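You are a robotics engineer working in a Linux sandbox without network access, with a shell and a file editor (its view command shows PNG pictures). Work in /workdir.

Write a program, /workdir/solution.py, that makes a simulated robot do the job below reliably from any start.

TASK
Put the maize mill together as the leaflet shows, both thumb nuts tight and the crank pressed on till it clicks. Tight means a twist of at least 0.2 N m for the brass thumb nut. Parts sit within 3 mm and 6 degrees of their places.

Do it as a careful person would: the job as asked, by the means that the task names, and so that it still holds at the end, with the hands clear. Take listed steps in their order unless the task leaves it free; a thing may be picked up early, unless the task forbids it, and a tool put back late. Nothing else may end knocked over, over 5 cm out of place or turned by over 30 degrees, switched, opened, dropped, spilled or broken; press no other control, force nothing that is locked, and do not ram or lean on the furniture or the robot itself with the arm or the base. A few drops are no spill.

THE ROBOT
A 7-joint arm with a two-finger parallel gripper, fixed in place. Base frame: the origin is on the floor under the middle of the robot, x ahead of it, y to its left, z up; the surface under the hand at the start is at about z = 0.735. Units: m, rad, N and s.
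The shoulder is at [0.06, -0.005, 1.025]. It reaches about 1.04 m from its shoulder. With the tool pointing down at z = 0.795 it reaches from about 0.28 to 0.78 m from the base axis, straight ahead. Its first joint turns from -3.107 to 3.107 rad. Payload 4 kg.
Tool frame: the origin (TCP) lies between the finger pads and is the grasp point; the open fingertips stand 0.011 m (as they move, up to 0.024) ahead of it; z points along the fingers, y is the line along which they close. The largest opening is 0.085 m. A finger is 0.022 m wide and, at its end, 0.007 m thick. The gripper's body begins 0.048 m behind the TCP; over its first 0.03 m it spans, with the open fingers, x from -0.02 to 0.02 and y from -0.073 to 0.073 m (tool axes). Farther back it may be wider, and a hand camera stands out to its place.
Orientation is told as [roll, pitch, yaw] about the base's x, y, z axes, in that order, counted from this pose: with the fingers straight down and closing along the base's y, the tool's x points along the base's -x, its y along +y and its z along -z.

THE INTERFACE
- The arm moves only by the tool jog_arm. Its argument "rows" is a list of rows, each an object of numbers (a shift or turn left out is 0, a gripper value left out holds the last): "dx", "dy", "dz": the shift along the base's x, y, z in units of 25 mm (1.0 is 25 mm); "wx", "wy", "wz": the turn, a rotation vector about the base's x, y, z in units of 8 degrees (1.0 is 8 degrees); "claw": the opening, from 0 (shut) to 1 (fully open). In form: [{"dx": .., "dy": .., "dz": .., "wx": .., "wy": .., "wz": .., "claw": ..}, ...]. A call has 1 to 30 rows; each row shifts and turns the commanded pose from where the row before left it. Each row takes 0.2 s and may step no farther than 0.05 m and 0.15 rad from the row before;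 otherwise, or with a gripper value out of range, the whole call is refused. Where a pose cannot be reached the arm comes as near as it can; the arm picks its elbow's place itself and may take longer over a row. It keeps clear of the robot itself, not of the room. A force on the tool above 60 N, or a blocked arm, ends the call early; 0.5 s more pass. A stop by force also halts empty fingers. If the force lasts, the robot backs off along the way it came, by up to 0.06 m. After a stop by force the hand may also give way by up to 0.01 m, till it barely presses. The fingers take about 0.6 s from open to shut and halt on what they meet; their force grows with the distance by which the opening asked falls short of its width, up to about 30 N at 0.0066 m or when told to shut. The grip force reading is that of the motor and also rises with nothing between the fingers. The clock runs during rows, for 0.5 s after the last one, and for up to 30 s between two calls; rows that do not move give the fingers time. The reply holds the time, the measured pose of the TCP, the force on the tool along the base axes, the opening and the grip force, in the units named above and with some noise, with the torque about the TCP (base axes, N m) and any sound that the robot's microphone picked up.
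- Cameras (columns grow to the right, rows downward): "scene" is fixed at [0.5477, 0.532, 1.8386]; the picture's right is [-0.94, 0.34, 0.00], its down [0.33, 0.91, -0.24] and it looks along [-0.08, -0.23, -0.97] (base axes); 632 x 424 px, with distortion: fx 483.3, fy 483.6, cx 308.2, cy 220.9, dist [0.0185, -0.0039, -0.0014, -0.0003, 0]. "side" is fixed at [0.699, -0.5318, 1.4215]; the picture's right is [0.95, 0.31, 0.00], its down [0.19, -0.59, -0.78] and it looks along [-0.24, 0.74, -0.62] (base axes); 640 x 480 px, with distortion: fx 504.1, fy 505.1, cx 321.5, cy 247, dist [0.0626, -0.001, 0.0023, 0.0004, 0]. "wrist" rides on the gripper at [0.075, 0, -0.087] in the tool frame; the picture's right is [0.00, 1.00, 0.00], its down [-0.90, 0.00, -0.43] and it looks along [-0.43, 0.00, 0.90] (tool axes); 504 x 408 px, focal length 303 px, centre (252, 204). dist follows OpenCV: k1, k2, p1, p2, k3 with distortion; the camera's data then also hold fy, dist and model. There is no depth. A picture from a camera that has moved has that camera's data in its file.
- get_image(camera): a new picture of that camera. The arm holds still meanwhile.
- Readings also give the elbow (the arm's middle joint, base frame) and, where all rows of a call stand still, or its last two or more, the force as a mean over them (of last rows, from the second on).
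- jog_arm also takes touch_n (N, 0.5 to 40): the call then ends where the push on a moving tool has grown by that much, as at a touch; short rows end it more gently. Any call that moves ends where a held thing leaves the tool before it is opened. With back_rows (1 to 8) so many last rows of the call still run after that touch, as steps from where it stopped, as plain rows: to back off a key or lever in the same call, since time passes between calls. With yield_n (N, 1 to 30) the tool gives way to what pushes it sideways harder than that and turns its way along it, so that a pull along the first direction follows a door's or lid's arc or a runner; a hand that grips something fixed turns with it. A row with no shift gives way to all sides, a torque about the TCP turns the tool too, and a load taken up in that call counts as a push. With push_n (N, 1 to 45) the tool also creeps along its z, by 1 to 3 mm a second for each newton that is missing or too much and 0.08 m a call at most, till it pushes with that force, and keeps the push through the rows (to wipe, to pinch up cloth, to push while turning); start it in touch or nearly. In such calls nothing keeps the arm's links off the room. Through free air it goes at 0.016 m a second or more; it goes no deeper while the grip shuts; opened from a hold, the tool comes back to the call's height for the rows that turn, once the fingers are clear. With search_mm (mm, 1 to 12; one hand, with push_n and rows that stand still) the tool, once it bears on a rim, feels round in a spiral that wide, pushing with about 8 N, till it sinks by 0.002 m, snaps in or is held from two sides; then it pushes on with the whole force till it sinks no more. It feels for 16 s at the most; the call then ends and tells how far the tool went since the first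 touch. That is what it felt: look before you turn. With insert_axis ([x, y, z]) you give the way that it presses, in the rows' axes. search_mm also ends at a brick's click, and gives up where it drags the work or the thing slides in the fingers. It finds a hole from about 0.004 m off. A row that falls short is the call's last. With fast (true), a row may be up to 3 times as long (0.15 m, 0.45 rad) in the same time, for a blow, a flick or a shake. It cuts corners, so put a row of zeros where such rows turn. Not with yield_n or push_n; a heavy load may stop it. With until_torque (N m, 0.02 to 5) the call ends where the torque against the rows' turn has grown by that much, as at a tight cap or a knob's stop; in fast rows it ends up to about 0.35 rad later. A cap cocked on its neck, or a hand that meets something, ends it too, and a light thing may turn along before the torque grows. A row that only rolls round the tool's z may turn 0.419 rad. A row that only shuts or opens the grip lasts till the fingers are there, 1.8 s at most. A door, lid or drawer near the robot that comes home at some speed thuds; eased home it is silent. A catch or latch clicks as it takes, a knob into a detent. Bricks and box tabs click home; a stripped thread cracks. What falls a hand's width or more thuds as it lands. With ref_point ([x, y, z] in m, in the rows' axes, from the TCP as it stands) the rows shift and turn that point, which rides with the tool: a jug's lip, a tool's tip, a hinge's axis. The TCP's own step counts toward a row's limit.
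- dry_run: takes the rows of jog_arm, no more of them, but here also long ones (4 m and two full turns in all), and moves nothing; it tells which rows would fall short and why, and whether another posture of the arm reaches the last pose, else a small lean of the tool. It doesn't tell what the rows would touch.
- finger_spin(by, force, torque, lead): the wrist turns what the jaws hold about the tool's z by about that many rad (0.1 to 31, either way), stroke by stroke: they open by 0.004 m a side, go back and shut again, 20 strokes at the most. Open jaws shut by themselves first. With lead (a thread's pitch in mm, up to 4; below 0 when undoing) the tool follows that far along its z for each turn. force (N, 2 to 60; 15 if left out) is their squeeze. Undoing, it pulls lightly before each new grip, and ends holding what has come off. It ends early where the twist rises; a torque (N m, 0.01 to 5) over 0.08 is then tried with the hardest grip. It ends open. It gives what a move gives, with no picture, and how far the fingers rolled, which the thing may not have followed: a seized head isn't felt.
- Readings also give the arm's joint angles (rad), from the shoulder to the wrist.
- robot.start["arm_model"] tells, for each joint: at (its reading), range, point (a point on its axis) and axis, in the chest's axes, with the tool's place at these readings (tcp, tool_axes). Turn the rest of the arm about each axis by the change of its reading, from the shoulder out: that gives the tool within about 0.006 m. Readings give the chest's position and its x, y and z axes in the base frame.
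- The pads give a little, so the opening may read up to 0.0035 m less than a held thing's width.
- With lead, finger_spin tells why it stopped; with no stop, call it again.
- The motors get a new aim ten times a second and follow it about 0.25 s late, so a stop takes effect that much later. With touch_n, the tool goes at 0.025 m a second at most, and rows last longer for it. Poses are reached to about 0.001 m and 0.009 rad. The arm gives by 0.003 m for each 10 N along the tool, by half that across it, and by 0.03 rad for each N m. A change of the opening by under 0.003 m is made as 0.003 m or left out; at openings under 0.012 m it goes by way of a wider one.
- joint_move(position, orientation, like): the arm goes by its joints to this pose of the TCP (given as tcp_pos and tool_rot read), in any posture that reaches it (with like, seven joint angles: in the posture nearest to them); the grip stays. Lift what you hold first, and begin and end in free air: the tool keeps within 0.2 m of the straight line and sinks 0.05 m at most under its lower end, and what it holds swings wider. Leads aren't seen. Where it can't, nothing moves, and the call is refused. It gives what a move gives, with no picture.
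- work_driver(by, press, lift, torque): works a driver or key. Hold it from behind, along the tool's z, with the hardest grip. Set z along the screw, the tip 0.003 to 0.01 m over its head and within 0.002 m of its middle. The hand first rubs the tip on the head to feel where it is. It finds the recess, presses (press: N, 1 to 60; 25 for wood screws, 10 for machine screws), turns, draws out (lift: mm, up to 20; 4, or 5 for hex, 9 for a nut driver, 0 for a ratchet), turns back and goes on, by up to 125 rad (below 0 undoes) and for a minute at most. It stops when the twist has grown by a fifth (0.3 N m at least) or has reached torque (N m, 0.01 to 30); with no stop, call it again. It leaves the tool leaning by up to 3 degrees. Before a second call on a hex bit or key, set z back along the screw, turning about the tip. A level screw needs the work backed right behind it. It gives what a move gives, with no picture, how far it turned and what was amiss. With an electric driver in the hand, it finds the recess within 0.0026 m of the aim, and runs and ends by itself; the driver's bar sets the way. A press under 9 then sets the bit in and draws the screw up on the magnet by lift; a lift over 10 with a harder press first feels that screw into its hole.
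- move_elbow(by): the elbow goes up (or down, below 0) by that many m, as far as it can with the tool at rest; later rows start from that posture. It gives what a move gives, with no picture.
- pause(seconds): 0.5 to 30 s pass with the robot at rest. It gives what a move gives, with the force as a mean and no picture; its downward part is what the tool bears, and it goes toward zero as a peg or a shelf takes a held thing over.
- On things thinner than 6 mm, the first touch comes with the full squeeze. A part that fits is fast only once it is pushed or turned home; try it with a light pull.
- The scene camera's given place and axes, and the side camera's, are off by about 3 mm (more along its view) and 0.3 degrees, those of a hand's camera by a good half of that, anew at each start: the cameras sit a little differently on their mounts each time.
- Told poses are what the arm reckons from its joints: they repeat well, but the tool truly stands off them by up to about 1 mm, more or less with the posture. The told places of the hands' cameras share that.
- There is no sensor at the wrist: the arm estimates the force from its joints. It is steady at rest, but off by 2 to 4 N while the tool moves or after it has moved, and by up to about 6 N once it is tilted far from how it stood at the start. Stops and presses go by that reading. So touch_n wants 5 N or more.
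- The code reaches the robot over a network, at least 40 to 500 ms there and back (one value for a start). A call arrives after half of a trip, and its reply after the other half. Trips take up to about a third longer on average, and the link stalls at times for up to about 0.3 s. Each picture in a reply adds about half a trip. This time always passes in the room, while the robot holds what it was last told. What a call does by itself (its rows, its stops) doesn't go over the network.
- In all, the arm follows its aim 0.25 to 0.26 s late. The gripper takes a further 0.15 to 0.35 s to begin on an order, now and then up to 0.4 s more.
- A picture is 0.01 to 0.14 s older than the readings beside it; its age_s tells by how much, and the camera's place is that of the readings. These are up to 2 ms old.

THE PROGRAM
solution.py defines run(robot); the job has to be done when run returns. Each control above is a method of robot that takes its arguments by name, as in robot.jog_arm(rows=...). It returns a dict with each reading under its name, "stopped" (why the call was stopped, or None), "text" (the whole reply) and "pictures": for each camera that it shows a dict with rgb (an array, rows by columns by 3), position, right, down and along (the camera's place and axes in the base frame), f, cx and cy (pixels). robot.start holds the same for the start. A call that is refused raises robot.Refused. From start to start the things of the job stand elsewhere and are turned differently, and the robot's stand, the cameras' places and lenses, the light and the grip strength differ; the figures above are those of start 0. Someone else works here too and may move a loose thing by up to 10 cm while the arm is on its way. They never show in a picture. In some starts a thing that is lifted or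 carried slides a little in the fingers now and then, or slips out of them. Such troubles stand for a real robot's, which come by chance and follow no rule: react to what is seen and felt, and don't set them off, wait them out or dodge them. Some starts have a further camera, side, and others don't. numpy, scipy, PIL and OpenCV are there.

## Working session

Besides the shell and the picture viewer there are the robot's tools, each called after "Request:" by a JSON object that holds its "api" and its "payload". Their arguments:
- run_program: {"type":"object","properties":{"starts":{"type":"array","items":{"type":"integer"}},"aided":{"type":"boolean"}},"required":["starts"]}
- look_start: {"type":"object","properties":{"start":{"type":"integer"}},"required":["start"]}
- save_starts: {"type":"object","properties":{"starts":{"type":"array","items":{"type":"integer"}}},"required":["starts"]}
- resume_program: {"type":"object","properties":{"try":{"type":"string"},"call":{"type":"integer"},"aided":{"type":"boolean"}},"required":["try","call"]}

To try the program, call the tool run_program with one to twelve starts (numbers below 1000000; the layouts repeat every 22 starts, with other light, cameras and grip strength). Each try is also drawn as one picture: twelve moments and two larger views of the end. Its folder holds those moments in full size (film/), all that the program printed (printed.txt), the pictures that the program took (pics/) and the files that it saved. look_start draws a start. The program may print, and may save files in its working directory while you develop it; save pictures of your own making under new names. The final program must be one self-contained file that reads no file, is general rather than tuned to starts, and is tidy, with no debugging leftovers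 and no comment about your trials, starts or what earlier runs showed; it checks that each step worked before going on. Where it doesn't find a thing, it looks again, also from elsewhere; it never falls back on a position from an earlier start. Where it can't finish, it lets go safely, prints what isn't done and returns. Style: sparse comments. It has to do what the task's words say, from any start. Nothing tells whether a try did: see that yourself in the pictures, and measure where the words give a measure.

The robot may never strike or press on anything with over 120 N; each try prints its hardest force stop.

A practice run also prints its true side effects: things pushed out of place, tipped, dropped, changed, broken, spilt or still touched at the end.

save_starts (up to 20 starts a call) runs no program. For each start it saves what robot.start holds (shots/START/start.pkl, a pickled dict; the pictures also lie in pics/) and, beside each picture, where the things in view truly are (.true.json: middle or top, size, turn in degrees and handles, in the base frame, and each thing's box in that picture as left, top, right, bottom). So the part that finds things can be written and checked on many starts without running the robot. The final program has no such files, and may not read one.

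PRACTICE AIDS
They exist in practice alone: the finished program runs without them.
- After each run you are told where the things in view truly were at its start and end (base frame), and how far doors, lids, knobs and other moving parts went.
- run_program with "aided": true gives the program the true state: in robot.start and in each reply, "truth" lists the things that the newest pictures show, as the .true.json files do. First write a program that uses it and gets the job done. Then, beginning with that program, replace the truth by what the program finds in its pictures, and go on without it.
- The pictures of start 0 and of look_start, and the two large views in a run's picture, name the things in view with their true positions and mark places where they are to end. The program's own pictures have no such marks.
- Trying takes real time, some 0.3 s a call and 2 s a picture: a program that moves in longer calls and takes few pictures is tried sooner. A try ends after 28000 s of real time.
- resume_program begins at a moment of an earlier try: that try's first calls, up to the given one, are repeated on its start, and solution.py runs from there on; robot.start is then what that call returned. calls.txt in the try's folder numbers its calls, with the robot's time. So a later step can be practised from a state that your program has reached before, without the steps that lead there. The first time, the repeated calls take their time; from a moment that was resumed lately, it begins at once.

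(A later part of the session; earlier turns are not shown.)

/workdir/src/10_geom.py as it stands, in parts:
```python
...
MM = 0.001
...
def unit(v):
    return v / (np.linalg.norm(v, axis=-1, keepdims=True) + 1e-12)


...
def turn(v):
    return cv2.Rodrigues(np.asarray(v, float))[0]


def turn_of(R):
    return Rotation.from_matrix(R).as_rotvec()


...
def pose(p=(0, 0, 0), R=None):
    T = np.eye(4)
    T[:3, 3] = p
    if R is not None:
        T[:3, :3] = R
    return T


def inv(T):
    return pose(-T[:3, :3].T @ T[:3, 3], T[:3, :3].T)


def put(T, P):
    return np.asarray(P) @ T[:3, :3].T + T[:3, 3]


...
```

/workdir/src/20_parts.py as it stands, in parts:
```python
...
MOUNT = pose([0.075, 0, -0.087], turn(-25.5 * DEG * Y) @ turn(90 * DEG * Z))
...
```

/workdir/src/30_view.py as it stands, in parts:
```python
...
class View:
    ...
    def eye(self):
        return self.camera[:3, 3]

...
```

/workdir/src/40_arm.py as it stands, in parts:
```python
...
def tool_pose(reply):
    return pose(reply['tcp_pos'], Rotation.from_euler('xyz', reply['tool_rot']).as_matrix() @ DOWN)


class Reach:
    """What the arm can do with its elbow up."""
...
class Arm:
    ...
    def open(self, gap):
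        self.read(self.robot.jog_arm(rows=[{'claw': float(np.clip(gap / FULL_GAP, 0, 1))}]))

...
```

Request:
{"api": "run_program", "payload": {"starts": [0,1,2,3,4,5,6,7,8,9,10,11]}}

```text
start 0: the program ran to its end; ended at 29 s after 21 calls; force stops 0; side effects: none; picture: runs/005_start0/film.png
truly, at the start (base frame, m): mill foot middle [0.471, 0.282, 0.843], turned -129.0 degrees; enamel meal cup middle [0.342, 0.45, 0.769], turned -60.0 degrees; mill chamber middle [0.292, 0.614, 0.758], turned -167.0 degrees; grinding ring middle [0.1, 0.39, 0.759], turned 88.0 degrees; mill spindle middle [0.768, 0.098, 0.813], turned -45.0 degrees; grinding cone middle [0.037, 0.502, 0.769], turned -25.0 degrees; mill hopper middle [0.619, 0.21, 0.772], turned -45.0 degrees; mill bridge middle [0.602, 0.079, 0.755], turned -48.0 degrees; short mill pillar middle [0.356, 0.136, 0.775], turned -60.0 degrees; long mill pillar middle [0.228, 0.461, 0.785], turned -45.0 degrees; short mill pillar middle [0.136, 0.605, 0.775], turned -92.0 degrees; long mill pillar middle [0.135, 0.553, 0.785], turned -45.0 degrees; mill crank middle [0.63, -0.09, 0.756], turned 53.0 degrees; brass thumb nut middle [0.319, 0.215, 0.751], turned 139.0 degrees; brass thumb nut middle [0.261, 0.207, 0.751], turned 48.0 degrees; mill parts board middle [0.406, 0.279, 0.745], turned -45.0 degrees
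truly, at the end (base frame, m): mill foot middle [0.471, 0.282, 0.843], turned -129.0 degrees; enamel meal cup middle [0.342, 0.45, 0.769], turned -60.0 degrees; mill chamber middle [0.292, 0.614, 0.758], turned -167.0 degrees; grinding ring middle [0.1, 0.39, 0.759], turned 88.0 degrees; mill spindle middle [0.768, 0.098, 0.813], turned -45.0 degrees; grinding cone middle [0.037, 0.502, 0.769], turned -25.0 degrees; mill hopper middle [0.619, 0.21, 0.772], turned -45.0 degrees; mill bridge middle [0.602, 0.079, 0.755], turned -48.0 degrees; short mill pillar middle [0.356, 0.136, 0.775], turned -60.0 degrees; long mill pillar middle [0.228, 0.461, 0.785], turned -45.0 degrees; short mill pillar middle [0.136, 0.605, 0.775], turned -92.0 degrees; long mill pillar middle [0.135, 0.553, 0.785], turned -45.0 degrees; mill crank middle [0.63, -0.09, 0.756], turned 53.0 degrees; brass thumb nut middle [0.319, 0.215, 0.751], turned 139.0 degrees; brass thumb nut middle [0.261, 0.207, 0.751], turned 48.0 degrees
truly, parts that move: meter cupboard door turns from 0 (shut) to 105 (open) degrees: 0 at the start, 0 to 0 on the way, 0 at the end

start 1: the program ran to its end; ended at 33 s after 21 calls; force stops 0; side effects: none; picture: runs/005_start1/film.png
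truly, at the start (base frame, m): mill foot middle [0.512, 0.136, 0.843], turned -177.0 degrees; enamel meal cup middle [0.403, 0.281, 0.769], turned 37.0 degrees; mill chamber middle [0.677, 0.465, 0.758], turned -111.0 degrees; grinding ring middle [0.413, 0.418, 0.759], turned 119.0 degrees; mill spindle middle [0.663, -0.265, 0.813], turned -90.0 degrees; grinding cone middle [0.397, 0.5, 0.769], turned -153.0 degrees; mill hopper middle [0.659, -0.046, 0.772], turned -147.0 degrees; mill bridge middle [0.533, -0.16, 0.755], turned -93.0 degrees; short mill pillar middle [0.37, 0.162, 0.775], turned -164.0 degrees; long mill pillar middle [0.543, 0.375, 0.785], turned -90.0 degrees; short mill pillar middle [0.596, 0.234, 0.775], turned 58.0 degrees; long mill pillar middle [0.543, 0.505, 0.785], turned -90.0 degrees; mill crank middle [0.548, -0.326, 0.752], turned -9.0 degrees; brass thumb nut middle [0.454, 0.003, 0.751], turned 149.0 degrees; brass thumb nut middle [0.379, -0.214, 0.751], turned -23.0 degrees; mill parts board middle [0.538, 0.12, 0.745], turned -90.0 degrees
truly, at the end (base frame, m): mill foot middle [0.512, 0.136, 0.843], turned -177.0 degrees; enamel meal cup middle [0.403, 0.281, 0.769], turned 37.0 degrees; mill chamber middle [0.677, 0.465, 0.758], turned -111.0 degrees; grinding ring middle [0.413, 0.418, 0.759], turned 119.0 degrees; mill spindle middle [0.663, -0.265, 0.813], turned -90.0 degrees; grinding cone middle [0.397, 0.5, 0.769], turned -153.0 degrees; mill hopper middle [0.659, -0.046, 0.772], turned -147.0 degrees; mill bridge middle [0.533, -0.16, 0.755], turned -93.0 degrees; short mill pillar middle [0.37, 0.162, 0.775], turned -164.0 degrees; long mill pillar middle [0.543, 0.375, 0.785], turned -90.0 degrees;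 short mill pillar middle [0.596, 0.234, 0.775], turned 58.0 degrees; long mill pillar middle [0.543, 0.505, 0.785], turned -90.0 degrees; mill crank middle [0.548, -0.326, 0.752], turned -9.0 degrees; brass thumb nut middle [0.454, 0.003, 0.751], turned 149.0 degrees; brass thumb nut middle [0.379, -0.214, 0.751], turned -23.0 degrees
truly, parts that move: meter cupboard door turns from 0 (shut) to 105 (open) degrees: 0 at the start, 0 to 0 on the way, 0 at the end

start 2: the program ran to its end; ended at 31 s after 21 calls; force stops 0; side effects: none; picture: runs/005_start2/film.png
truly, at the start (base frame, m): mill foot middle [0.322, 0.409, 0.843], turned -57.0 degrees; enamel meal cup middle [0.102, 0.441, 0.769], turned -81.0 degrees; mill chamber middle [0.269, 0.753, 0.757], turned 63.0 degrees; grinding ring middle [0.024, 0.535, 0.759], turned 45.0 degrees; mill spindle middle [0.692, 0.246, 0.813], turned -45.0 degrees; grinding cone middle [0.006, 0.605, 0.769], turned 122.0 degrees; mill hopper middle [0.462, 0.262, 0.772], turned 45.0 degrees; mill bridge middle [0.57, 0.174, 0.755], turned -164.0 degrees; short mill pillar middle [0.078, 0.84, 0.745], turned -140.0 degrees; long mill pillar middle [0.154, 0.614, 0.785], turned -45.0 degrees; short mill pillar middle [-0.034, 0.723, 0.745], turned -131.0 degrees; long mill pillar middle [0.062, 0.706, 0.785], turned -45.0 degrees; mill crank middle [0.27, 0.24, 0.753], turned -57.0 degrees; brass thumb nut middle [0.592, 0.061, 0.742], turned 44.0 degrees; brass thumb nut middle [0.639, 0.327, 0.751], turned 149.0 degrees
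truly, at the end (base frame, m): mill foot middle [0.322, 0.409, 0.843], turned -57.0 degrees; enamel meal cup middle [0.102, 0.441, 0.769], turned -81.0 degrees; mill chamber middle [0.269, 0.753, 0.757], turned 63.0 degrees; grinding ring middle [0.024, 0.535, 0.759], turned 45.0 degrees; mill spindle middle [0.692, 0.246, 0.813], turned -45.0 degrees; grinding cone middle [0.006, 0.605, 0.769], turned 122.0 degrees; mill hopper middle [0.462, 0.262, 0.772], turned 45.0 degrees; mill bridge middle [0.57, 0.174, 0.755], turned -164.0 degrees; short mill pillar middle [0.078, 0.84, 0.745], turned -140.0 degrees; long mill pillar middle [0.154, 0.614, 0.785], turned -45.0 degrees; short mill pillar middle [-0.034, 0.723, 0.745], turned -131.0 degrees; long mill pillar middle [0.062, 0.706, 0.785], turned -45.0 degrees; mill crank middle [0.27, 0.24, 0.753], turned -57.0 degrees; brass thumb nut middle [0.592, 0.061, 0.742], turned 44.0 degrees; brass thumb nut middle [0.639, 0.327, 0.751], turned 149.0 degrees
truly, parts that move: meter cupboard door turns from 0 (shut) to 105 (open) degrees: 0 at the start, 0 to 0 on the way, 0 at the end

start 3: the program ran to its end; ended at 33 s after 22 calls; force stops 0; side effects: none; picture: runs/005_start3/film.png
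truly, at the start (base frame, m): mill foot middle [0.58, 0.084, 0.843], turned -140.0 degrees; enamel meal cup middle [0.454, 0.254, 0.769], turned -14.0 degrees; mill chamber middle [0.748, 0.381, 0.758], turned 15.0 degrees; grinding ring middle [0.447, 0.357, 0.759], turned 51.0 degrees; mill spindle middle [0.716, -0.333, 0.813], turned -91.0 degrees; grinding cone middle [0.495, 0.484, 0.769], turned -71.0 degrees; mill hopper middle [0.706, -0.251, 0.772], turned 174.0 degrees; mill bridge middle [0.588, -0.225, 0.755], turned -94.0 degrees; short mill pillar middle [0.737, 0.066, 0.775], turned -83.0 degrees; long mill pillar middle [0.608, 0.309, 0.785], turned -91.0 degrees; short mill pillar middle [0.611, 0.251, 0.775], turned -101.0 degrees; long mill pillar middle [0.611, 0.439, 0.785], turned -91.0 degrees; mill crank middle [0.483, -0.327, 0.756], turned 134.0 degrees; brass thumb nut middle [0.419, -0.134, 0.748], turned 178.0 degrees; brass thumb nut middle [0.501, -0.226, 0.751], turned -123.0 degrees; mill parts board middle [0.598, 0.055, 0.745], turned -91.0 degrees
truly, at the end (base frame, m): mill foot middle [0.58, 0.084, 0.843], turned -140.0 degrees; enamel meal cup middle [0.454, 0.254, 0.769], turned -14.0 degrees; mill chamber middle [0.748, 0.381, 0.758], turned 15.0 degrees; grinding ring middle [0.447, 0.357, 0.759], turned 51.0 degrees; mill spindle middle [0.716, -0.333, 0.813], turned -91.0 degrees; grinding cone middle [0.495, 0.484, 0.769], turned -71.0 degrees; mill hopper middle [0.706, -0.251, 0.772], turned 174.0 degrees; mill bridge middle [0.588, -0.225, 0.755], turned -94.0 degrees; short mill pillar middle [0.737, 0.066, 0.775], turned -83.0 degrees; long mill pillar middle [0.608, 0.309, 0.785], turned -91.0 degrees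; short mill pillar middle [0.611, 0.251, 0.775], turned -101.0 degrees; long mill pillar middle [0.611, 0.439, 0.785], turned -91.0 degrees; mill crank middle [0.483, -0.327, 0.756], turned 134.0 degrees; brass thumb nut middle [0.419, -0.134, 0.748], turned 178.0 degrees; brass thumb nut middle [0.501, -0.226, 0.751], turned -123.0 degrees; meter cupboard door middle [0.94, 0.399, 1.18], turned to 0.0 degrees (shut 0.0, open 105.0)
truly, parts that move: meter cupboard door turns from 0 (shut) to 105 (open) degrees: 0 at the start, 0 to 0 on the way, 0 at the end

start 4: the program ran to its end; ended at 28 s after 21 calls; force stops 0; side effects: none; picture: runs/005_start4/film.png
truly, at the start (base frame, m): mill foot middle [0.475, 0.421, 0.843], turned -135.0 degrees; enamel meal cup middle [0.246, 0.412, 0.769], turned -72.0 degrees; mill chamber middle [0.313, 0.739, 0.758], turned -6.0 degrees; grinding ring middle [0.131, 0.528, 0.759], turned -86.0 degrees; mill spindle middle [0.762, 0.246, 0.813], turned -45.0 degrees; grinding cone middle [0.028, 0.634, 0.769], turned 93.0 degrees; mill hopper middle [0.614, 0.359, 0.772], turned -45.0 degrees; mill bridge middle [0.651, 0.233, 0.755], turned 30.0 degrees; short mill pillar middle [0.057, 0.719, 0.766], turned 138.0 degrees; long mill pillar middle [0.225, 0.614, 0.785], turned -45.0 degrees; short mill pillar middle [0.143, 0.762, 0.775], turned 81.0 degrees; long mill pillar middle [0.133, 0.706, 0.785], turned -45.0 degrees; mill crank middle [0.535, 0.128, 0.756], turned -77.0 degrees; brass thumb nut middle [0.363, 0.559, 0.751], turned 23.0 degrees; brass thumb nut middle [0.368, 0.332, 0.751], turned -169.0 degrees; mill parts board middle [0.402, 0.43, 0.745], turned -45.0 degrees
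truly, at the end (base frame, m): mill foot middle [0.475, 0.421, 0.843], turned -135.0 degrees; enamel meal cup middle [0.246, 0.412, 0.769], turned -72.0 degrees; mill chamber middle [0.313, 0.739, 0.758], turned -6.0 degrees; grinding ring middle [0.131, 0.528, 0.759], turned -86.0 degrees; mill spindle middle [0.762, 0.246, 0.813], turned -45.0 degrees; grinding cone middle [0.028, 0.634, 0.769], turned 93.0 degrees; mill hopper middle [0.614, 0.359, 0.772], turned -45.0 degrees; mill bridge middle [0.651, 0.233, 0.755], turned 30.0 degrees; short mill pillar middle [0.057, 0.719, 0.766], turned 138.0 degrees; long mill pillar middle [0.225, 0.614, 0.785], turned -45.0 degrees; short mill pillar middle [0.143, 0.762, 0.775], turned 81.0 degrees; long mill pillar middle [0.133, 0.706, 0.785], turned -45.0 degrees; mill crank middle [0.535, 0.128, 0.756], turned -77.0 degrees; brass thumb nut middle [0.363, 0.559, 0.751], turned 23.0 degrees; brass thumb nut middle [0.368, 0.332, 0.751], turned -169.0 degrees; mill parts board middle [0.402, 0.43, 0.745], turned -45.0 degrees
truly, parts that move: meter cupboard door turns from 0 (shut) to 105 (open) degrees: 0 at the start, 0 to 0 on the way, 0 at the end

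start 5: the program ran to its end; ended at 40 s after 22 calls; force stops 0; side effects: none; picture: runs/005_start5/film.png
truly, at the start (base frame, m): mill foot middle [0.535, -0.013, 0.843], turned 90.0 degrees; enamel meal cup middle [0.709, 0.051, 0.769], turned -174.0 degrees; mill chamber middle [0.687, 0.315, 0.758], turned 161.0 degrees; grinding ring middle [0.458, 0.238, 0.759], turned 81.0 degrees; mill spindle middle [0.657, -0.419, 0.813], turned -91.0 degrees; grinding cone middle [0.438, 0.393, 0.769], turned -27.0 degrees; mill hopper middle [0.637, -0.234, 0.772], turned -91.0 degrees; mill bridge middle [0.528, -0.362, 0.755], turned -152.0 degrees; short mill pillar middle [0.477, 0.158, 0.775], turned 17.0 degrees; long mill pillar middle [0.553, 0.223, 0.785], turned -91.0 degrees; short mill pillar middle [0.627, -0.011, 0.775], turned 86.0 degrees; long mill pillar middle [0.556, 0.353, 0.785], turned -91.0 degrees; mill crank middle [0.348, -0.029, 0.756], turned 84.0 degrees; brass thumb nut middle [0.403, -0.444, 0.751], turned -97.0 degrees; brass thumb nut middle [0.396, -0.256, 0.751], turned -59.0 degrees; mill parts board middle [0.542, -0.032, 0.745], turned -91.0 degrees
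truly, at the end (base frame, m): mill foot middle [0.535, -0.013, 0.843], turned 90.0 degrees; enamel meal cup middle [0.709, 0.051, 0.769], turned -174.0 degrees; mill chamber middle [0.687, 0.315, 0.758], turned 161.0 degrees; grinding ring middle [0.458, 0.238, 0.759], turned 81.0 degrees; mill spindle middle [0.657, -0.419, 0.813], turned -91.0 degrees; grinding cone middle [0.438, 0.393, 0.769], turned -27.0 degrees; mill hopper middle [0.637, -0.234, 0.772], turned -91.0 degrees; mill bridge middle [0.528, -0.362, 0.755], turned -152.0 degrees; short mill pillar middle [0.477, 0.158, 0.775], turned 17.0 degrees; long mill pillar middle [0.553, 0.223, 0.785], turned -91.0 degrees; short mill pillar middle [0.627, -0.011, 0.775], turned 86.0 degrees; long mill pillar middle [0.556, 0.353, 0.785], turned -91.0 degrees; mill crank middle [0.348, -0.029, 0.756], turned 84.0 degrees; brass thumb nut middle [0.403, -0.444, 0.751], turned -97.0 degrees; brass thumb nut middle [0.396, -0.256, 0.751], turned -59.0 degrees; meter cupboard door middle [0.89, 0.299, 1.18], turned to 0.0 degrees (shut 0.0, open 105.0)
truly, parts that move: meter cupboard door turns from 0 (shut) to 105 (open) degrees: 0 at the start, 0 to 0 on the way, 0 at the end

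start 6: the program ran to its end; ended at 27 s after 21 calls; force stops 0; side effects: none; picture: runs/005_start6/film.png
truly, at the start (base frame, m): mill foot middle [0.469, 0.021, 0.843], turned -128.0 degrees; enamel meal cup middle [0.633, 0.106, 0.769], turned 95.0 degrees; mill chamber middle [0.723, 0.313, 0.757], turned 160.0 degrees; grinding ring middle [0.384, 0.303, 0.759], turned 103.0 degrees; mill spindle middle [0.663, -0.365, 0.813], turned -90.0 degrees; grinding cone middle [0.378, 0.437, 0.769], turned 92.0 degrees; mill hopper middle [0.677, -0.047, 0.772], turned 179.0 degrees; mill bridge middle [0.569, -0.272, 0.755], turned -8.0 degrees; short mill pillar middle [0.354, 0.388, 0.766], turned 74.0 degrees; long mill pillar middle [0.543, 0.275, 0.785], turned -90.0 degrees; short mill pillar middle [0.374, 0.186, 0.775], turned 26.0 degrees; long mill pillar middle [0.543, 0.405, 0.785], turned -90.0 degrees; mill crank middle [0.575, -0.146, 0.756], turned 10.0 degrees; brass thumb nut middle [0.358, -0.139, 0.744], turned -87.0 degrees; brass thumb nut middle [0.697, -0.262, 0.751], turned 158.0 degrees; mill parts board middle [0.538, 0.02, 0.745], turned -90.0 degrees
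truly, at the end (base frame, m): mill foot middle [0.469, 0.021, 0.843], turned -128.0 degrees; enamel meal cup middle [0.633, 0.106, 0.769], turned 95.0 degrees; mill chamber middle [0.723, 0.313, 0.757], turned 160.0 degrees; grinding ring middle [0.384, 0.303, 0.759], turned 103.0 degrees; mill spindle middle [0.663, -0.365, 0.813], turned -90.0 degrees; grinding cone middle [0.378, 0.437, 0.769], turned 92.0 degrees; mill hopper middle [0.677, -0.047, 0.772], turned 179.0 degrees; mill bridge middle [0.569, -0.272, 0.755], turned -8.0 degrees; short mill pillar middle [0.354, 0.388, 0.766], turned 74.0 degrees; long mill pillar middle [0.543, 0.275, 0.785], turned -90.0 degrees; short mill pillar middle [0.374, 0.186, 0.775], turned 26.0 degrees; long mill pillar middle [0.543, 0.405, 0.785], turned -90.0 degrees; mill crank middle [0.575, -0.146, 0.756], turned 10.0 degrees; brass thumb nut middle [0.358, -0.139, 0.744], turned -87.0 degrees; brass thumb nut middle [0.697, -0.262, 0.751], turned 158.0 degrees
truly, parts that move: meter cupboard door turns from 0 (shut) to 105 (open) degrees: 0 at the start, 0 to 0 on the way, 0 at the end

start 7: the program ran to its end; ended at 28 s after 21 calls; force stops 0; side effects: none; picture: runs/005_start7/film.png
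truly, at the start (base frame, m): mill foot middle [0.396, 0.384, 0.843], turned -45.0 degrees; enamel meal cup middle [0.177, 0.434, 0.769], turned -45.0 degrees; mill chamber middle [0.271, 0.696, 0.758], turned 176.0 degrees; grinding ring middle [0.114, 0.498, 0.759], turned -20.0 degrees; mill spindle middle [0.742, 0.184, 0.813], turned -45.0 degrees; grinding cone middle [0.023, 0.518, 0.769], turned -151.0 degrees; mill hopper middle [0.643, 0.263, 0.772], turned 55.0 degrees; mill bridge middle [0.576, 0.167, 0.755], turned -48.0 degrees; short mill pillar middle [0.307, 0.217, 0.775], turned 99.0 degrees; long mill pillar middle [0.206, 0.554, 0.785], turned -45.0 degrees; short mill pillar middle [0.316, 0.576, 0.775], turned 174.0 degrees; long mill pillar middle [0.115, 0.647, 0.785], turned -45.0 degrees; mill crank middle [0.438, 0.101, 0.753], turned -97.0 degrees; brass thumb nut middle [0.724, 0.133, 0.751], turned -79.0 degrees; brass thumb nut middle [0.383, 0.278, 0.751], turned 146.0 degrees; mill parts board middle [0.382, 0.37, 0.745], turned -45.0 degrees
truly, at the end (base frame, m): mill foot middle [0.396, 0.384, 0.843], turned -45.0 degrees; enamel meal cup middle [0.177, 0.434, 0.769], turned -45.0 degrees; mill chamber middle [0.271, 0.696, 0.758], turned 176.0 degrees; grinding ring middle [0.114, 0.498, 0.759], turned -20.0 degrees; mill spindle middle [0.742, 0.184, 0.813], turned -45.0 degrees; grinding cone middle [0.023, 0.518, 0.769], turned -151.0 degrees; mill hopper middle [0.643, 0.263, 0.772], turned 55.0 degrees; mill bridge middle [0.576, 0.167, 0.755], turned -48.0 degrees; short mill pillar middle [0.307, 0.217, 0.775], turned 99.0 degrees; long mill pillar middle [0.206, 0.554, 0.785], turned -45.0 degrees; short mill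 pillar middle [0.316, 0.576, 0.775], turned 174.0 degrees; long mill pillar middle [0.115, 0.647, 0.785], turned -45.0 degrees; mill crank middle [0.438, 0.101, 0.753], turned -97.0 degrees; brass thumb nut middle [0.724, 0.133, 0.751], turned -79.0 degrees; brass thumb nut middle [0.383, 0.278, 0.751], turned 146.0 degrees
truly, parts that move: meter cupboard door turns from 0 (shut) to 105 (open) degrees: 0 at the start, 0 to 0 on the way, 0 at the end

start 8: the program ran to its end; ended at 34 s after 21 calls; force stops 0; side effects: none; picture: runs/005_start8/film.png
truly, at the start (base frame, m): mill foot middle [0.442, 0.418, 0.843], turned -45.0 degrees; enamel meal cup middle [0.195, 0.416, 0.769], turned -34.0 degrees; mill chamber middle [0.257, 0.76, 0.758], turned 33.0 degrees; grinding ring middle [0.161, 0.533, 0.759], turned -20.0 degrees; mill spindle middle [0.787, 0.217, 0.813], turned -45.0 degrees; grinding cone middle [0.067, 0.566, 0.769], turned 53.0 degrees; mill hopper middle [0.584, 0.293, 0.772], turned -61.0 degrees; mill bridge middle [0.668, 0.147, 0.755], turned -40.0 degrees; short mill pillar middle [0.357, 0.291, 0.775], turned -60.0 degrees; long mill pillar middle [0.253, 0.589, 0.785], turned -45.0 degrees; short mill pillar middle [0.281, 0.36, 0.775], turned 117.0 degrees; long mill pillar middle [0.162, 0.682, 0.785], turned -45.0 degrees; mill crank middle [0.557, 0.128, 0.756], turned 162.0 degrees; brass thumb nut middle [0.754, 0.248, 0.751], turned 173.0 degrees; brass thumb nut middle [0.475, 0.256, 0.751], turned 163.0 degrees; mill parts board middle [0.428, 0.404, 0.745], turned -45.0 degrees
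truly, at the end (base frame, m): mill foot middle [0.442, 0.418, 0.843], turned -45.0 degrees; enamel meal cup middle [0.195, 0.416, 0.769], turned -34.0 degrees; mill chamber middle [0.257, 0.76, 0.758], turned 33.0 degrees; grinding ring middle [0.161, 0.533, 0.759], turned -20.0 degrees; mill spindle middle [0.787, 0.217, 0.813], turned -45.0 degrees; grinding cone middle [0.067, 0.566, 0.769], turned 53.0 degrees; mill hopper middle [0.584, 0.293, 0.772], turned -61.0 degrees; mill bridge middle [0.668, 0.147, 0.755], turned -40.0 degrees; short mill pillar middle [0.357, 0.291, 0.775], turned -60.0 degrees; long mill pillar middle [0.253, 0.589, 0.785], turned -45.0 degrees; short mill pillar middle [0.281, 0.36, 0.775], turned 117.0 degrees; long mill pillar middle [0.162, 0.682, 0.785], turned -45.0 degrees; mill crank middle [0.557, 0.128, 0.756], turned 162.0 degrees; brass thumb nut middle [0.754, 0.248, 0.751], turned 173.0 degrees; brass thumb nut middle [0.475, 0.256, 0.751], turned 163.0 degrees
truly, parts that move: meter cupboard door turns from 0 (shut) to 105 (open) degrees: 0 at the start, 0 to 0 on the way, 0 at the end

start 9: the program ran to its end; ended at 28 s after 21 calls; force stops 0; side effects: none; picture: runs/005_start9/film.png
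truly, at the start (base frame, m): mill foot middle [0.412, 0.433, 0.843], turned -42.0 degrees; enamel meal cup middle [0.381, 0.278, 0.769], turned -164.0 degrees; mill chamber middle [0.356, 0.748, 0.757], turned -16.0 degrees; grinding ring middle [0.178, 0.529, 0.759], turned -20.0 degrees; mill spindle middle [0.808, 0.221, 0.813], turned -45.0 degrees; grinding cone middle [0.058, 0.593, 0.769], turned 102.0 degrees; mill hopper middle [0.619, 0.373, 0.772], turned -134.0 degrees; mill bridge middle [0.709, 0.136, 0.755], turned -84.0 degrees; short mill pillar middle [0.052, 0.515, 0.766], turned -147.0 degrees; long mill pillar middle [0.269, 0.586, 0.785], turned -45.0 degrees; short mill pillar middle [0.443, 0.636, 0.775], turned -168.0 degrees; long mill pillar middle [0.177, 0.678, 0.785], turned -45.0 degrees; mill crank middle [0.584, 0.264, 0.756], turned -48.0 degrees; brass thumb nut middle [0.65, 0.019, 0.751], turned 136.0 degrees; brass thumb nut middle [0.559, 0.499, 0.751], turned 168.0 degrees; mill parts board middle [0.447, 0.403, 0.745], turned -45.0 degrees
truly, at the end (base frame, m): mill foot middle [0.412, 0.433, 0.843], turned -42.0 degrees; enamel meal cup middle [0.381, 0.278, 0.769], turned -164.0 degrees; mill chamber middle [0.356, 0.748, 0.757], turned -16.0 degrees; grinding ring middle [0.178, 0.529, 0.759], turned -20.0 degrees; mill spindle middle [0.808, 0.221, 0.813], turned -45.0 degrees; grinding cone middle [0.058, 0.593, 0.769], turned 102.0 degrees; mill hopper middle [0.619, 0.373, 0.772], turned -134.0 degrees; mill bridge middle [0.709, 0.136, 0.755], turned -84.0 degrees; short mill pillar middle [0.052, 0.515, 0.766], turned -147.0 degrees; long mill pillar middle [0.269, 0.586, 0.785], turned -45.0 degrees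; short mill pillar middle [0.443, 0.636, 0.775], turned -168.0 degrees; long mill pillar middle [0.177, 0.678, 0.785], turned -45.0 degrees; mill crank middle [0.584, 0.264, 0.756], turned -48.0 degrees; brass thumb nut middle [0.65, 0.019, 0.751], turned 136.0 degrees; brass thumb nut middle [0.559, 0.499, 0.751], turned 168.0 degrees
truly, parts that move: meter cupboard door turns from 0 (shut) to 105 (open) degrees: 0 at the start, 0 to 0 on the way, 0 at the end

start 10: the program ran to its end; ended at 28 s after 21 calls; force stops 0; side effects: none; picture: runs/005_start10/film.png
truly, at the start (base frame, m): mill foot middle [0.451, 0.409, 0.843], turned -45.0 degrees; enamel meal cup middle [0.286, 0.346, 0.769], turned 112.0 degrees; mill chamber middle [0.324, 0.663, 0.758], turned -41.0 degrees; grinding ring middle [0.189, 0.535, 0.759], turned 55.0 degrees; mill spindle middle [0.798, 0.211, 0.813], turned -45.0 degrees; grinding cone middle [0.089, 0.639, 0.769], turned -118.0 degrees; mill hopper middle [0.642, 0.332, 0.772], turned -112.0 degrees; mill bridge middle [0.675, 0.139, 0.755], turned -46.0 degrees; short mill pillar middle [0.296, 0.605, 0.775], turned 126.0 degrees; long mill pillar middle [0.26, 0.578, 0.785], turned -45.0 degrees; short mill pillar middle [0.247, 0.767, 0.775], turned 24.0 degrees; long mill pillar middle [0.168, 0.67, 0.785], turned -45.0 degrees; mill crank middle [0.41, 0.198, 0.752], turned -130.0 degrees; brass thumb nut middle [0.395, 0.299, 0.751], turned 102.0 degrees; brass thumb nut middle [0.48, 0.095, 0.744], turned -22.0 degrees
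truly, at the end (base frame, m): mill foot middle [0.451, 0.409, 0.843], turned -45.0 degrees; enamel meal cup middle [0.286, 0.346, 0.769], turned 112.0 degrees; mill chamber middle [0.324, 0.663, 0.758], turned -41.0 degrees; grinding ring middle [0.189, 0.535, 0.759], turned 55.0 degrees; mill spindle middle [0.798, 0.211, 0.813], turned -45.0 degrees; grinding cone middle [0.089, 0.639, 0.769], turned -118.0 degrees; mill hopper middle [0.642, 0.332, 0.772], turned -112.0 degrees; mill bridge middle [0.675, 0.139, 0.755], turned -46.0 degrees; short mill pillar middle [0.296, 0.605, 0.775], turned 126.0 degrees; long mill pillar middle [0.26, 0.578, 0.785], turned -45.0 degrees; short mill pillar middle [0.247, 0.767, 0.775], turned 24.0 degrees; long mill pillar middle [0.168, 0.67, 0.785], turned -45.0 degrees; mill crank middle [0.41, 0.198, 0.752], turned -130.0 degrees; brass thumb nut middle [0.395, 0.299, 0.751], turned 102.0 degrees; brass thumb nut middle [0.48, 0.095, 0.744], turned -22.0 degrees; mill parts board middle [0.437, 0.395, 0.745], turned -45.0 degrees

start 11: the program ran to its end; ended at 30 s after 21 calls; force stops 0; side effects: none; picture: runs/005_start11/film.png
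truly, at the start (base frame, m): mill foot middle [0.447, 0.477, 0.843], turned -44.0 degrees; enamel meal cup middle [0.225, 0.487, 0.769], turned -61.0 degrees; mill chamber middle [0.293, 0.746, 0.758], turned 123.0 degrees; grinding ring middle [0.149, 0.598, 0.759], turned 48.0 degrees; mill spindle middle [0.798, 0.287, 0.813], turned -44.0 degrees; grinding cone middle [0.068, 0.678, 0.769], turned -82.0 degrees; mill hopper middle [0.676, 0.369, 0.772], turned 33.0 degrees; mill bridge middle [0.662, 0.231, 0.755], turned -34.0 degrees; short mill pillar middle [0.353, 0.439, 0.775], turned -84.0 degrees; long mill pillar middle [0.252, 0.642, 0.785], turned -44.0 degrees; short mill pillar middle [0.41, 0.628, 0.775], turned 66.0 degrees; long mill pillar middle [0.158, 0.732, 0.785], turned -44.0 degrees; mill crank middle [0.617, 0.106, 0.756], turned 82.0 degrees; brass thumb nut middle [0.526, 0.151, 0.751], turned 43.0 degrees; brass thumb nut middle [0.527, 0.287, 0.751], turned 10.0 degrees
truly, at the end (base frame, m): mill foot middle [0.447, 0.477, 0.843], turned -44.0 degrees; enamel meal cup middle [0.225, 0.487, 0.769], turned -61.0 degrees; mill chamber middle [0.293, 0.746, 0.758], turned 123.0 degrees; grinding ring middle [0.149, 0.598, 0.759], turned 48.0 degrees; mill spindle middle [0.798, 0.287, 0.813], turned -44.0 degrees; grinding cone middle [0.068, 0.678, 0.769], turned -82.0 degrees; mill hopper middle [0.676, 0.369, 0.772], turned 33.0 degrees; mill bridge middle [0.662, 0.231, 0.755], turned -34.0 degrees; short mill pillar middle [0.353, 0.439, 0.775], turned -84.0 degrees; long mill pillar middle [0.252, 0.642, 0.785], turned -44.0 degrees; short mill pillar middle [0.41, 0.628, 0.775], turned 66.0 degrees; long mill pillar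 middle [0.158, 0.732, 0.785], turned -44.0 degrees; mill crank middle [0.617, 0.106, 0.756], turned 82.0 degrees; brass thumb nut middle [0.526, 0.151, 0.751], turned 43.0 degrees; brass thumb nut middle [0.527, 0.287, 0.751], turned 10.0 degrees; mill parts board middle [0.433, 0.463, 0.745], turned -44.0 degrees
```

```bash
cd /workdir; ls runs; cat runs/*_start2/notes.txt; df -h . | tail -1
```

```text
003_start0
004_start0
004_start22
005_start0
005_start1
005_start10
005_start11
005_start2
005_start3
005_start4
005_start5
005_start6
005_start7
005_start8
005_start9
[2] True [ 1.66  0.96  0.26  0.48 -0.22  1.72 -0.76] [ 1.61  0.95  0.    0.5  -0.    1.69 -0.83] [-1.15 -0.68  0.22] [-3.84 -3.1  -0.5 ] [ 1.11 -3.81  1.31] [-0.16 -1.07 -0.18]
[4] True [ 1.54  0.58  0.3   1.22 -0.17  1.36 -0.46] [ 1.38  0.57  0.    1.22 -0.    1.35 -0.6 ] [-1.17 -0.76  0.65] [-0.52 -0.92  0.49] [-1.93 -5.17  0.3 ] [-0.3  -0.84 -0.45]
[6] True [ 1.28  0.41  0.36  1.51 -0.15  1.25 -0.12] [ 1.05  0.4   0.    1.51 -0.    1.23 -0.27] [-1.46 -1.01  0.68] [-2.52 -2.41 -0.34] [-1.1  -3.82 -0.53] [-0.52 -1.17  0.18]
[8] True [ 0.95  0.39  0.43  1.55 -0.17  1.24  0.29] [ 0.65  0.37  0.    1.56 -0.    1.22  0.13] [-1.24 -0.72  0.44] [-3.45 -2.27 -0.19] [-1.33 -4.39 -0.38] [ 0.08 -1.56  0.04]
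[10] True [ 0.57  0.53  0.47  1.35 -0.23  1.33  0.69] [ 0.29  0.49  0.    1.36 -0.    1.29  0.49] [-1.11 -0.17  0.27] [-4.87 -1.2   1.74] [-1.33 -4.73 -1.44] [ 0.69 -0.98 -0.03]
[12] True [ 0.4   0.25  0.37  1.84 -0.53  0.8   1.05] [ 0.1   0.24  0.    1.84 -0.4   0.76  0.94] [-2.49 -0.93  0.38] [-2.73 -1.92 -7.1 ] [ 0.89 -3.01 -1.44] [-0.33 -1.09 -0.12]
[14] True [ 0.81  0.07  0.25  2.05 -0.19  0.6   0.35] [ 0.59  0.07  0.    2.05 -0.15  0.59  0.3 ] [-1.78 -0.54  0.1 ] [ 0.07 -2.64 -0.42] [ 0.31 -2.87 -0.62] [ 0.2  -1.22 -0.4 ]
[16] True [ 1.22  0.12  0.06  2.    0.25  0.64 -0.55] [ 1.18  0.11  0.    2.01  0.28  0.64 -0.59] [-1.91 -0.76 -0.15] [ 0.62  0.09 -0.72] [ 0.98 -2.84  0.24] [ 0.19 -1.35 -0.25]
[18] True [ 1.61  0.34  0.04  1.7   0.39  0.83 -1.01] [ 1.59  0.34  0.    1.7   0.42  0.83 -1.05] [-1.66 -1.03 -0.07] [-4.86 -1.58 -1.26] [ 0.06 -1.37  0.24] [ 0.07 -1.25 -0.27]
[20] True [ 1.77  0.67 -0.06  1.14  0.45  1.14 -1.18] [ 1.81  0.66  0.    1.16  0.41  1.12 -1.17] [-1.64 -1.44  0.27] [-5.66 -0.63 -3.91] [ 0.67 -1.84  1.58] [-0.2  -1.28 -0.83]
[21] mount 0.886 [-2.62  1.58  1.78] [-0.    0.17  0.03]
[21] /workdir/runs/005_start2 True 2
[21] cpu 1.154
/dev/vda        252G  1.7G   80G   3% /
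```

```bash
cd /workdir && cat >> lib.py <<'E'
def loadlog(run):
    d=pickle.load(open(f'/workdir/runs/{run}/log.pkl','rb')); return d
def campose(p): return pose(p['position'],Rotation.from_matrix(np.array([p[k] for k in ('right','down','along')]).T).as_matrix())
def pv(T): return np.r_[T[:3,3]/MM,turn_of(T[:3,:3])*1000].round(1)
E
python - <<'E'
from lib import *
for s in (2,0,5):
    log=loadlog(f'005_start{s}')['log']; st=log[0][2]
    print(s,'model vs reading',pv(inv(Reach(st).first)@tool_pose(st)))
    last=st
    for n,k,r in log:
        if 'tcp_pos' in r: last=r
        if 'wrist' in r['pictures']: print('  ',pv(inv(tool_pose(last))@campose(r['pictures']['wrist'])@inv(MOUNT)),r['pictures']['wrist'].get('age_s'),last['tool_rot'])
E
```

```text
2 model vs reading [-0.1 -0.  -0.1 -0.2  0.3 -0.4]
   [ 0.5 -0.5 -0.4  0.9 -1.6 -0.5] 0.028 [0.003, 0.0, 0.002]
   [-0.5  0.1 -0.3 -1.2  2.1 -2.2] 0.025 [0.003, -0.004, -2.358]
   [-0.4 -0.1 -0.1 -4.3  0.9 -1.2] 0.045 [-0.004, -0.002, -2.356]
   [-0.8 -0.1 -0.7 -2.8  0.6 -0.4] 0.035 [0.0, -0.002, -2.356]
   [-0.7  0.6 -0.6 -3.3  0.8 -0.5] 0.025 [0.0, -0.003, -2.356]
   [ 0.2  0.7 -0.5 -3.6  1.1  0.5] 0.046 [0.0, -0.005, -2.353]
   [-0.6  0.  -0.8 -1.3  1.4 -0.2] 0.045 [0.002, 0.433, -2.361]
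   [-0.4  0.5 -0.5 -1.2  0.9 -1.1] 0.035 [0.0, 0.436, -2.356]
   [-0.5  0.6 -0.6 -0.4  1.4 -1.7] 0.036 [-0.002, 0.434, -2.358]
   [-0.5  0.4 -0.6 -0.  -0.3 -1.5] 0.043 [0.004, 0.433, -2.356]
   [-0.9  0.2 -0.2  0.6  0.4 -2.7] 0.043 [0.004, 0.431, -2.36]
0 model vs reading [-0.2  0.   0.1  0.1  0.3  0.2]
   [-0.7  0.1 -0.5 -0.4  0.2 -0.4] 0.024 [0.0, 0.0, 0.0]
   [ 0.5  0.1  0.3  0.1 -1.  -1.9] 0.04 [0.002, -0.002, -2.358]
   [ 0.9  0.5 -0.3 -1.4 -0.3  0.2] 0.04 [-0.002, 0.0, -2.358]
   [ 1.   0.3 -0.4 -0.1  0.9 -0.3] 0.03 [0.0, 0.0, -2.358]
   [ 0.6  0.6 -0.3 -1.  -0.1  0.8] 0.03 [-0.002, 0.0, -2.36]
   [ 0.5  0.1 -0.4 -0.7 -0.6 -0.9] 0.036 [0.0, 0.0, -2.36]
   [ 0.5  0.8 -0.  -1.4  1.   1.3] 0.045 [-0.002, 0.433, -2.354]
   [ 0.4  0.5 -0.1  0.9  0.2  0.6] 0.035 [0.0, 0.435, -2.359]
   [ 1.2  0.7 -0.3  0.5  0.6 -0.8] 0.035 [-0.002, 0.436, -2.36]
   [ 0.9  0.8 -0.2  0.6  1.3 -0.3] 0.041 [0.003, 0.438, -2.358]
   [ 0.3  0.7 -0.   1.5  1.1 -0. ] 0.041 [0.0, 0.436, -2.358]
5 model vs reading [ 0.2 -0.2  0.2 -0.3  0.6 -0.1]
   [ 0.7  0.5 -0.3 -1.1 -0.6  1. ] 0.051 [0.0, 0.0, 0.0]
   [-0.8 -0.  -0.1  4.6  0.3  4.2] 0.036 [0.002, 0.002, 3.116]
   [-0.4 -0.2 -0.9  0.1  1.  -0.5] 0.036 [-0.003, 0.0, 3.115]
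   [-0.6 -0.8 -0.7  0.3  0.6 -0. ] 0.044 [-0.003, 0.0, 3.117]
   [-1.6 -0.5 -0.   1.1 -0.1 -0.4] 0.048 [-0.003, 0.0, 3.117]
   [-0.7 -0.5  0.   0.2 -1.   0.7] 0.029 [-0.005, 0.0, 3.11]
   [-0.9  0.3 -0.8  2.6 -0.8  2.3] 0.049 [0.005, 0.435, 3.119]
   [-0.6  0.5 -0.5  3.9 -0.4  2.7] 0.041 [0.004, 0.435, 3.114]
   [-0.6 -0.1 -0.6  2.8 -0.2  0.6] 0.025 [0.002, 0.436, 3.11]
   [-0.5 -0.3 -0.7  1.3  1.1  1.7] 0.033 [0.0, 0.436, 3.114]
   [-0.7  0.3 -0.7  2.6  1.1  1. ] 0.024 [0.0, 0.431, 3.119]
```

```bash
cd /workdir && cat >> lib.py <<'E'
def fk(start,q):
    m=start['arm_model']; chest=pose(start['chest position'],np.array(start['chest axes']).T)
    T=np.eye(4)
    for p,a,ang in zip(put(chest,m['point']),unit(np.array(m['axis'])@chest[:3,:3].T),np.array(q)-m['at']):
        R=turn(a*ang); T=T@pose(p-R@p,R)
    return T@chest@pose(m['tcp'],np.array(m['tool_axes']).T)
E
python - <<'E'
from lib import *
for log in (pickle.load(open('runs/004_start0/log.pkl','rb')),loadlog('005_start5')['log']):
    st=log[0][2]; last=st
    for n,k,r in log:
        if 'tcp_pos' in r: last=r
        if 'wrist' in r.get('pictures',{}): 
            C=campose(r['pictures']['wrist'])@inv(MOUNT)
            print('reply->cam',pv(inv(tool_pose(last))@C),'fk->cam',pv(inv(fk(st,last['joint angles']))@C),'fk->reply',pv(inv(fk(st,last['joint angles']))@tool_pose(last)))
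    print()
log=pickle.load(open('runs/004_start0/log.pkl','rb'))
for n,k,r in log[-22:]: print(pv(inv(fk(log[0][2],r['joint angles']))@tool_pose(r)),r['tool_rot'],len(k['rows']))
E
```

```text
reply->cam [-0.7  0.1 -0.5 -0.4  0.2 -0.4] fk->cam [-1.  -0.1 -0.6 -0.6  0.4 -0.3] fk->reply [-0.3 -0.2 -0.1 -0.2  0.2  0.1]
reply->cam [-0.6 -0.8 -0.6  0.2  0.4 -0.8] fk->cam [-0.6 -1.3 -0.4 -0.2 -0.5  1.4] fk->reply [-0.  -0.5  0.3 -0.4 -0.9  2.3]
reply->cam [-0.7 -0.2 -0.4  0.7 -0.4  0.3] fk->cam [-1.4 -0.2 -0.5 -0.7 -0.3  0.3] fk->reply [-0.7 -0.1 -0.  -1.4  0.1  0.1]
reply->cam [-0.1  0.9 -0.4 -0.3  1.3 -0.6] fk->cam [ 0.1  1.2  0.  -0.6  1.8  0.4] fk->reply [ 0.2  0.4  0.5 -0.4  0.6  1. ]
reply->cam [ 0.4  0.7 -0.2  0.4 -0.3 -0.8] fk->cam [ 0.9  1.  -0.3 -0.1  1.4 -0.5] fk->reply [ 0.5  0.3 -0.1 -0.5  1.7  0.3]
reply->cam [ 0.8 -0.1 -0.3  0.6  0.6  0.4] fk->cam [ 1.1 -0.5 -0.2  1.1  0.5 -0.6] fk->reply [ 0.3 -0.4  0.1  0.5 -0.1 -1.1]
reply->cam [ 0.3 -0.7 -0.1  1.1  1.1 -0.4] fk->cam [ 0.5 -1.5 -0.3  1.  -0.4 -0.4] fk->reply [ 0.2 -0.8 -0.2 -0.1 -1.6  0. ]
reply->cam [-0.6  0.3 -0.5 -0.5  0.7 -0.7] fk->cam [-1.3  0.6 -0.5 -0.9 -0.4  0.2] fk->reply [-0.8  0.2  0.  -0.5 -1.1  0.9]
reply->cam [-0.6  0.3 -0.5 -0.5  0.6 -0.6] fk->cam [-1.4  0.6 -0.5 -0.9 -0.5  0.2] fk->reply [-0.8  0.2  0.  -0.5 -1.1  0.9]
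reply->cam [-0.6  0.3 -0.5 -0.5  0.6 -0.6] fk->cam [-1.3  0.6 -0.5 -0.9 -0.5  0.2] fk->reply [-0.8  0.2  0.  -0.5 -1.1  0.9]
reply->cam [-0.6  0.3 -0.5 -0.5  0.6 -0.7] fk->cam [-1.4  0.6 -0.5 -1.  -0.5  0.2] fk->reply [-0.8  0.2  0.  -0.5 -1.1  0.9]
reply->cam [-0.6  0.3 -0.5 -0.5  0.6 -0.6] fk->cam [-1.4  0.6 -0.5 -0.9 -0.5  0.2] fk->reply [-0.8  0.2  0.  -0.5 -1.1  0.9]
reply->cam [-0.6  0.3 -0.5 -0.5  0.6 -0.7] fk->cam [-1.4  0.6 -0.5 -0.9 -0.5  0.2] fk->reply [-0.8  0.2  0.  -0.5 -1.1  0.9]

reply->cam [ 0.7  0.5 -0.3 -1.1 -0.6  1. ] fk->cam [ 0.9  0.2 -0.2 -1.8 -0.1  1.3] fk->reply [ 0.3 -0.3  0.2 -0.7  0.5  0.4]
reply->cam [-0.8 -0.  -0.1  4.6  0.3  4.2] fk->cam [-1.1 -0.  -0.3  3.8  1.4  2.7] fk->reply [-0.3 -0.  -0.1 -0.8  1.1 -1.5]
reply->cam [-0.4 -0.2 -0.9  0.1  1.  -0.5] fk->cam [-0.7  0.4 -0.3 -0.7  1.   2.1] fk->reply [-0.3  0.6  0.7 -0.8  0.   2.6]
reply->cam [-0.6 -0.8 -0.7  0.3  0.6 -0. ] fk->cam [-0.7 -1.4 -0.5  0.5  1.5 -1.9] fk->reply [-0.  -0.6  0.1  0.2  0.9 -1.9]
reply->cam [-1.6 -0.5 -0.   1.1 -0.1 -0.4] fk->cam [-1.8 -0.7  0.7  0.1 -0.7 -1.1] fk->reply [-0.2 -0.2  0.7 -0.9 -0.6 -0.7]
reply->cam [-0.7 -0.5  0.   0.2 -1.   0.7] fk->cam [-1.1 -0.6  0.7 -0.1 -2.3 -0.5] fk->reply [-0.3 -0.1  0.6 -0.3 -1.4 -1.2]
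reply->cam [-0.9  0.3 -0.8  2.6 -0.8  2.3] fk->cam [-1.9  0.6 -0.5  1.7 -1.2  4.9] fk->reply [-1.   0.4  0.3 -1.  -0.4  2.6]
reply->cam [-0.6  0.5 -0.5  3.9 -0.4  2.7] fk->cam [-1.3  0.  -0.1  4.3 -0.8  2.3] fk->reply [-0.7 -0.4  0.4  0.3 -0.3 -0.4]
reply->cam [-0.6 -0.1 -0.6  2.8 -0.2  0.6] fk->cam [-1.1  0.6 -0.2  2.2 -0.9  2.5] fk->reply [-0.6  0.7  0.4 -0.6 -0.7  1.8]
reply->cam [-0.5 -0.3 -0.7  1.3  1.1  1.7] fk->cam [-0.4 -0.3 -0.7  2.   0.8  2.3] fk->reply [ 0.   0.  -0.   0.7 -0.3  0.6]
reply->cam [-0.7  0.3 -0.7  2.6  1.1  1. ] fk->cam [-1.2  0.7  0.1  1.2 -0.8  2.1] fk->reply [-0.5  0.4  0.8 -1.4 -1.9  1.1]

[-0.  -0.9  0.2  0.8  0.6  1.7] [0.0, -0.279, 0.249] 1
[-0.2 -0.2 -0.1  0.6 -0.5  0.5] [0.0, -0.279, 0.249] 1
[-0.2  0.   0.  -2.5  0.1 -0.5] [-0.008, -0.26, 0.196] 1
[-0.4 -0.2  0.5  0.4 -2.2  1.3] [-0.004, -0.421, 0.367] 4
[-0.6 -0.1  0.5  0.4 -2.2  1.3] [-0.004, -0.421, 0.367] 3
[-0.5 -0.1  0.3  0.7 -1.6 -1.2] [0.003, -0.414, 0.365] 3
[-0.8 -0.3  0.  -1.  -1.   0. ] [0.005, -0.422, 0.365] 3
[ 0.9  0.   0.4 -0.8  3.1 -0.2] [0.019, -0.398, 0.307] 2
[ 0.1 -0.5  0.1 -0.9  0.4 -1.1] [-0.002, -0.558, 0.491] 2
[-0.6 -0.2  0.2  1.  -0.6  1.6] [-0.006, -0.56, 0.49] 1
[-0.  -0.1 -0.  -0.4 -0.  -1. ] [0.004, -0.555, 0.487] 1
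[-0.1 -0.1  0.2 -1.1  0.4  0.2] [0.004, -0.555, 0.487] 1
[-0.4 -0.6  0.4  0.8 -1.1  0.8] [-0.08, 0.146, -0.164] 7
[-0.5 -0.8  0.5 -0.6  0.1  0.8] [-0.08, 0.148, -0.17] 1
[-0.4 -0.2  0.2 -1.6 -0.8  0.1] [-0.08, 0.148, -0.17] 3
[ 0.3 -0.   0.3 -1.5  0.1 -0. ] [-0.08, 0.148, -0.17] 9
[ 0.2 -0.1  0.3  0.2  0.7 -0.7] [-0.08, 0.148, -0.17] 2
[ 0.3 -0.   0.3  0.2  0.7 -0.7] [-0.08, 0.148, -0.17] 2
[ 0.1 -0.5  0.2  1.1  1.  -0.5] [-0.08, 0.148, -0.17] 3
[ 0.2  0.3  0.  -1.6  0.7 -0.1] [-0.08, 0.148, -0.17] 2
[-0.6 -0.5 -0.1 -0.8 -0.   2.6] [-0.08, 0.148, -0.17] 2
[-0.6  0.7 -0.1 -2.6  0.2 -0.3] [-0.08, 0.148, -0.17] 3
```

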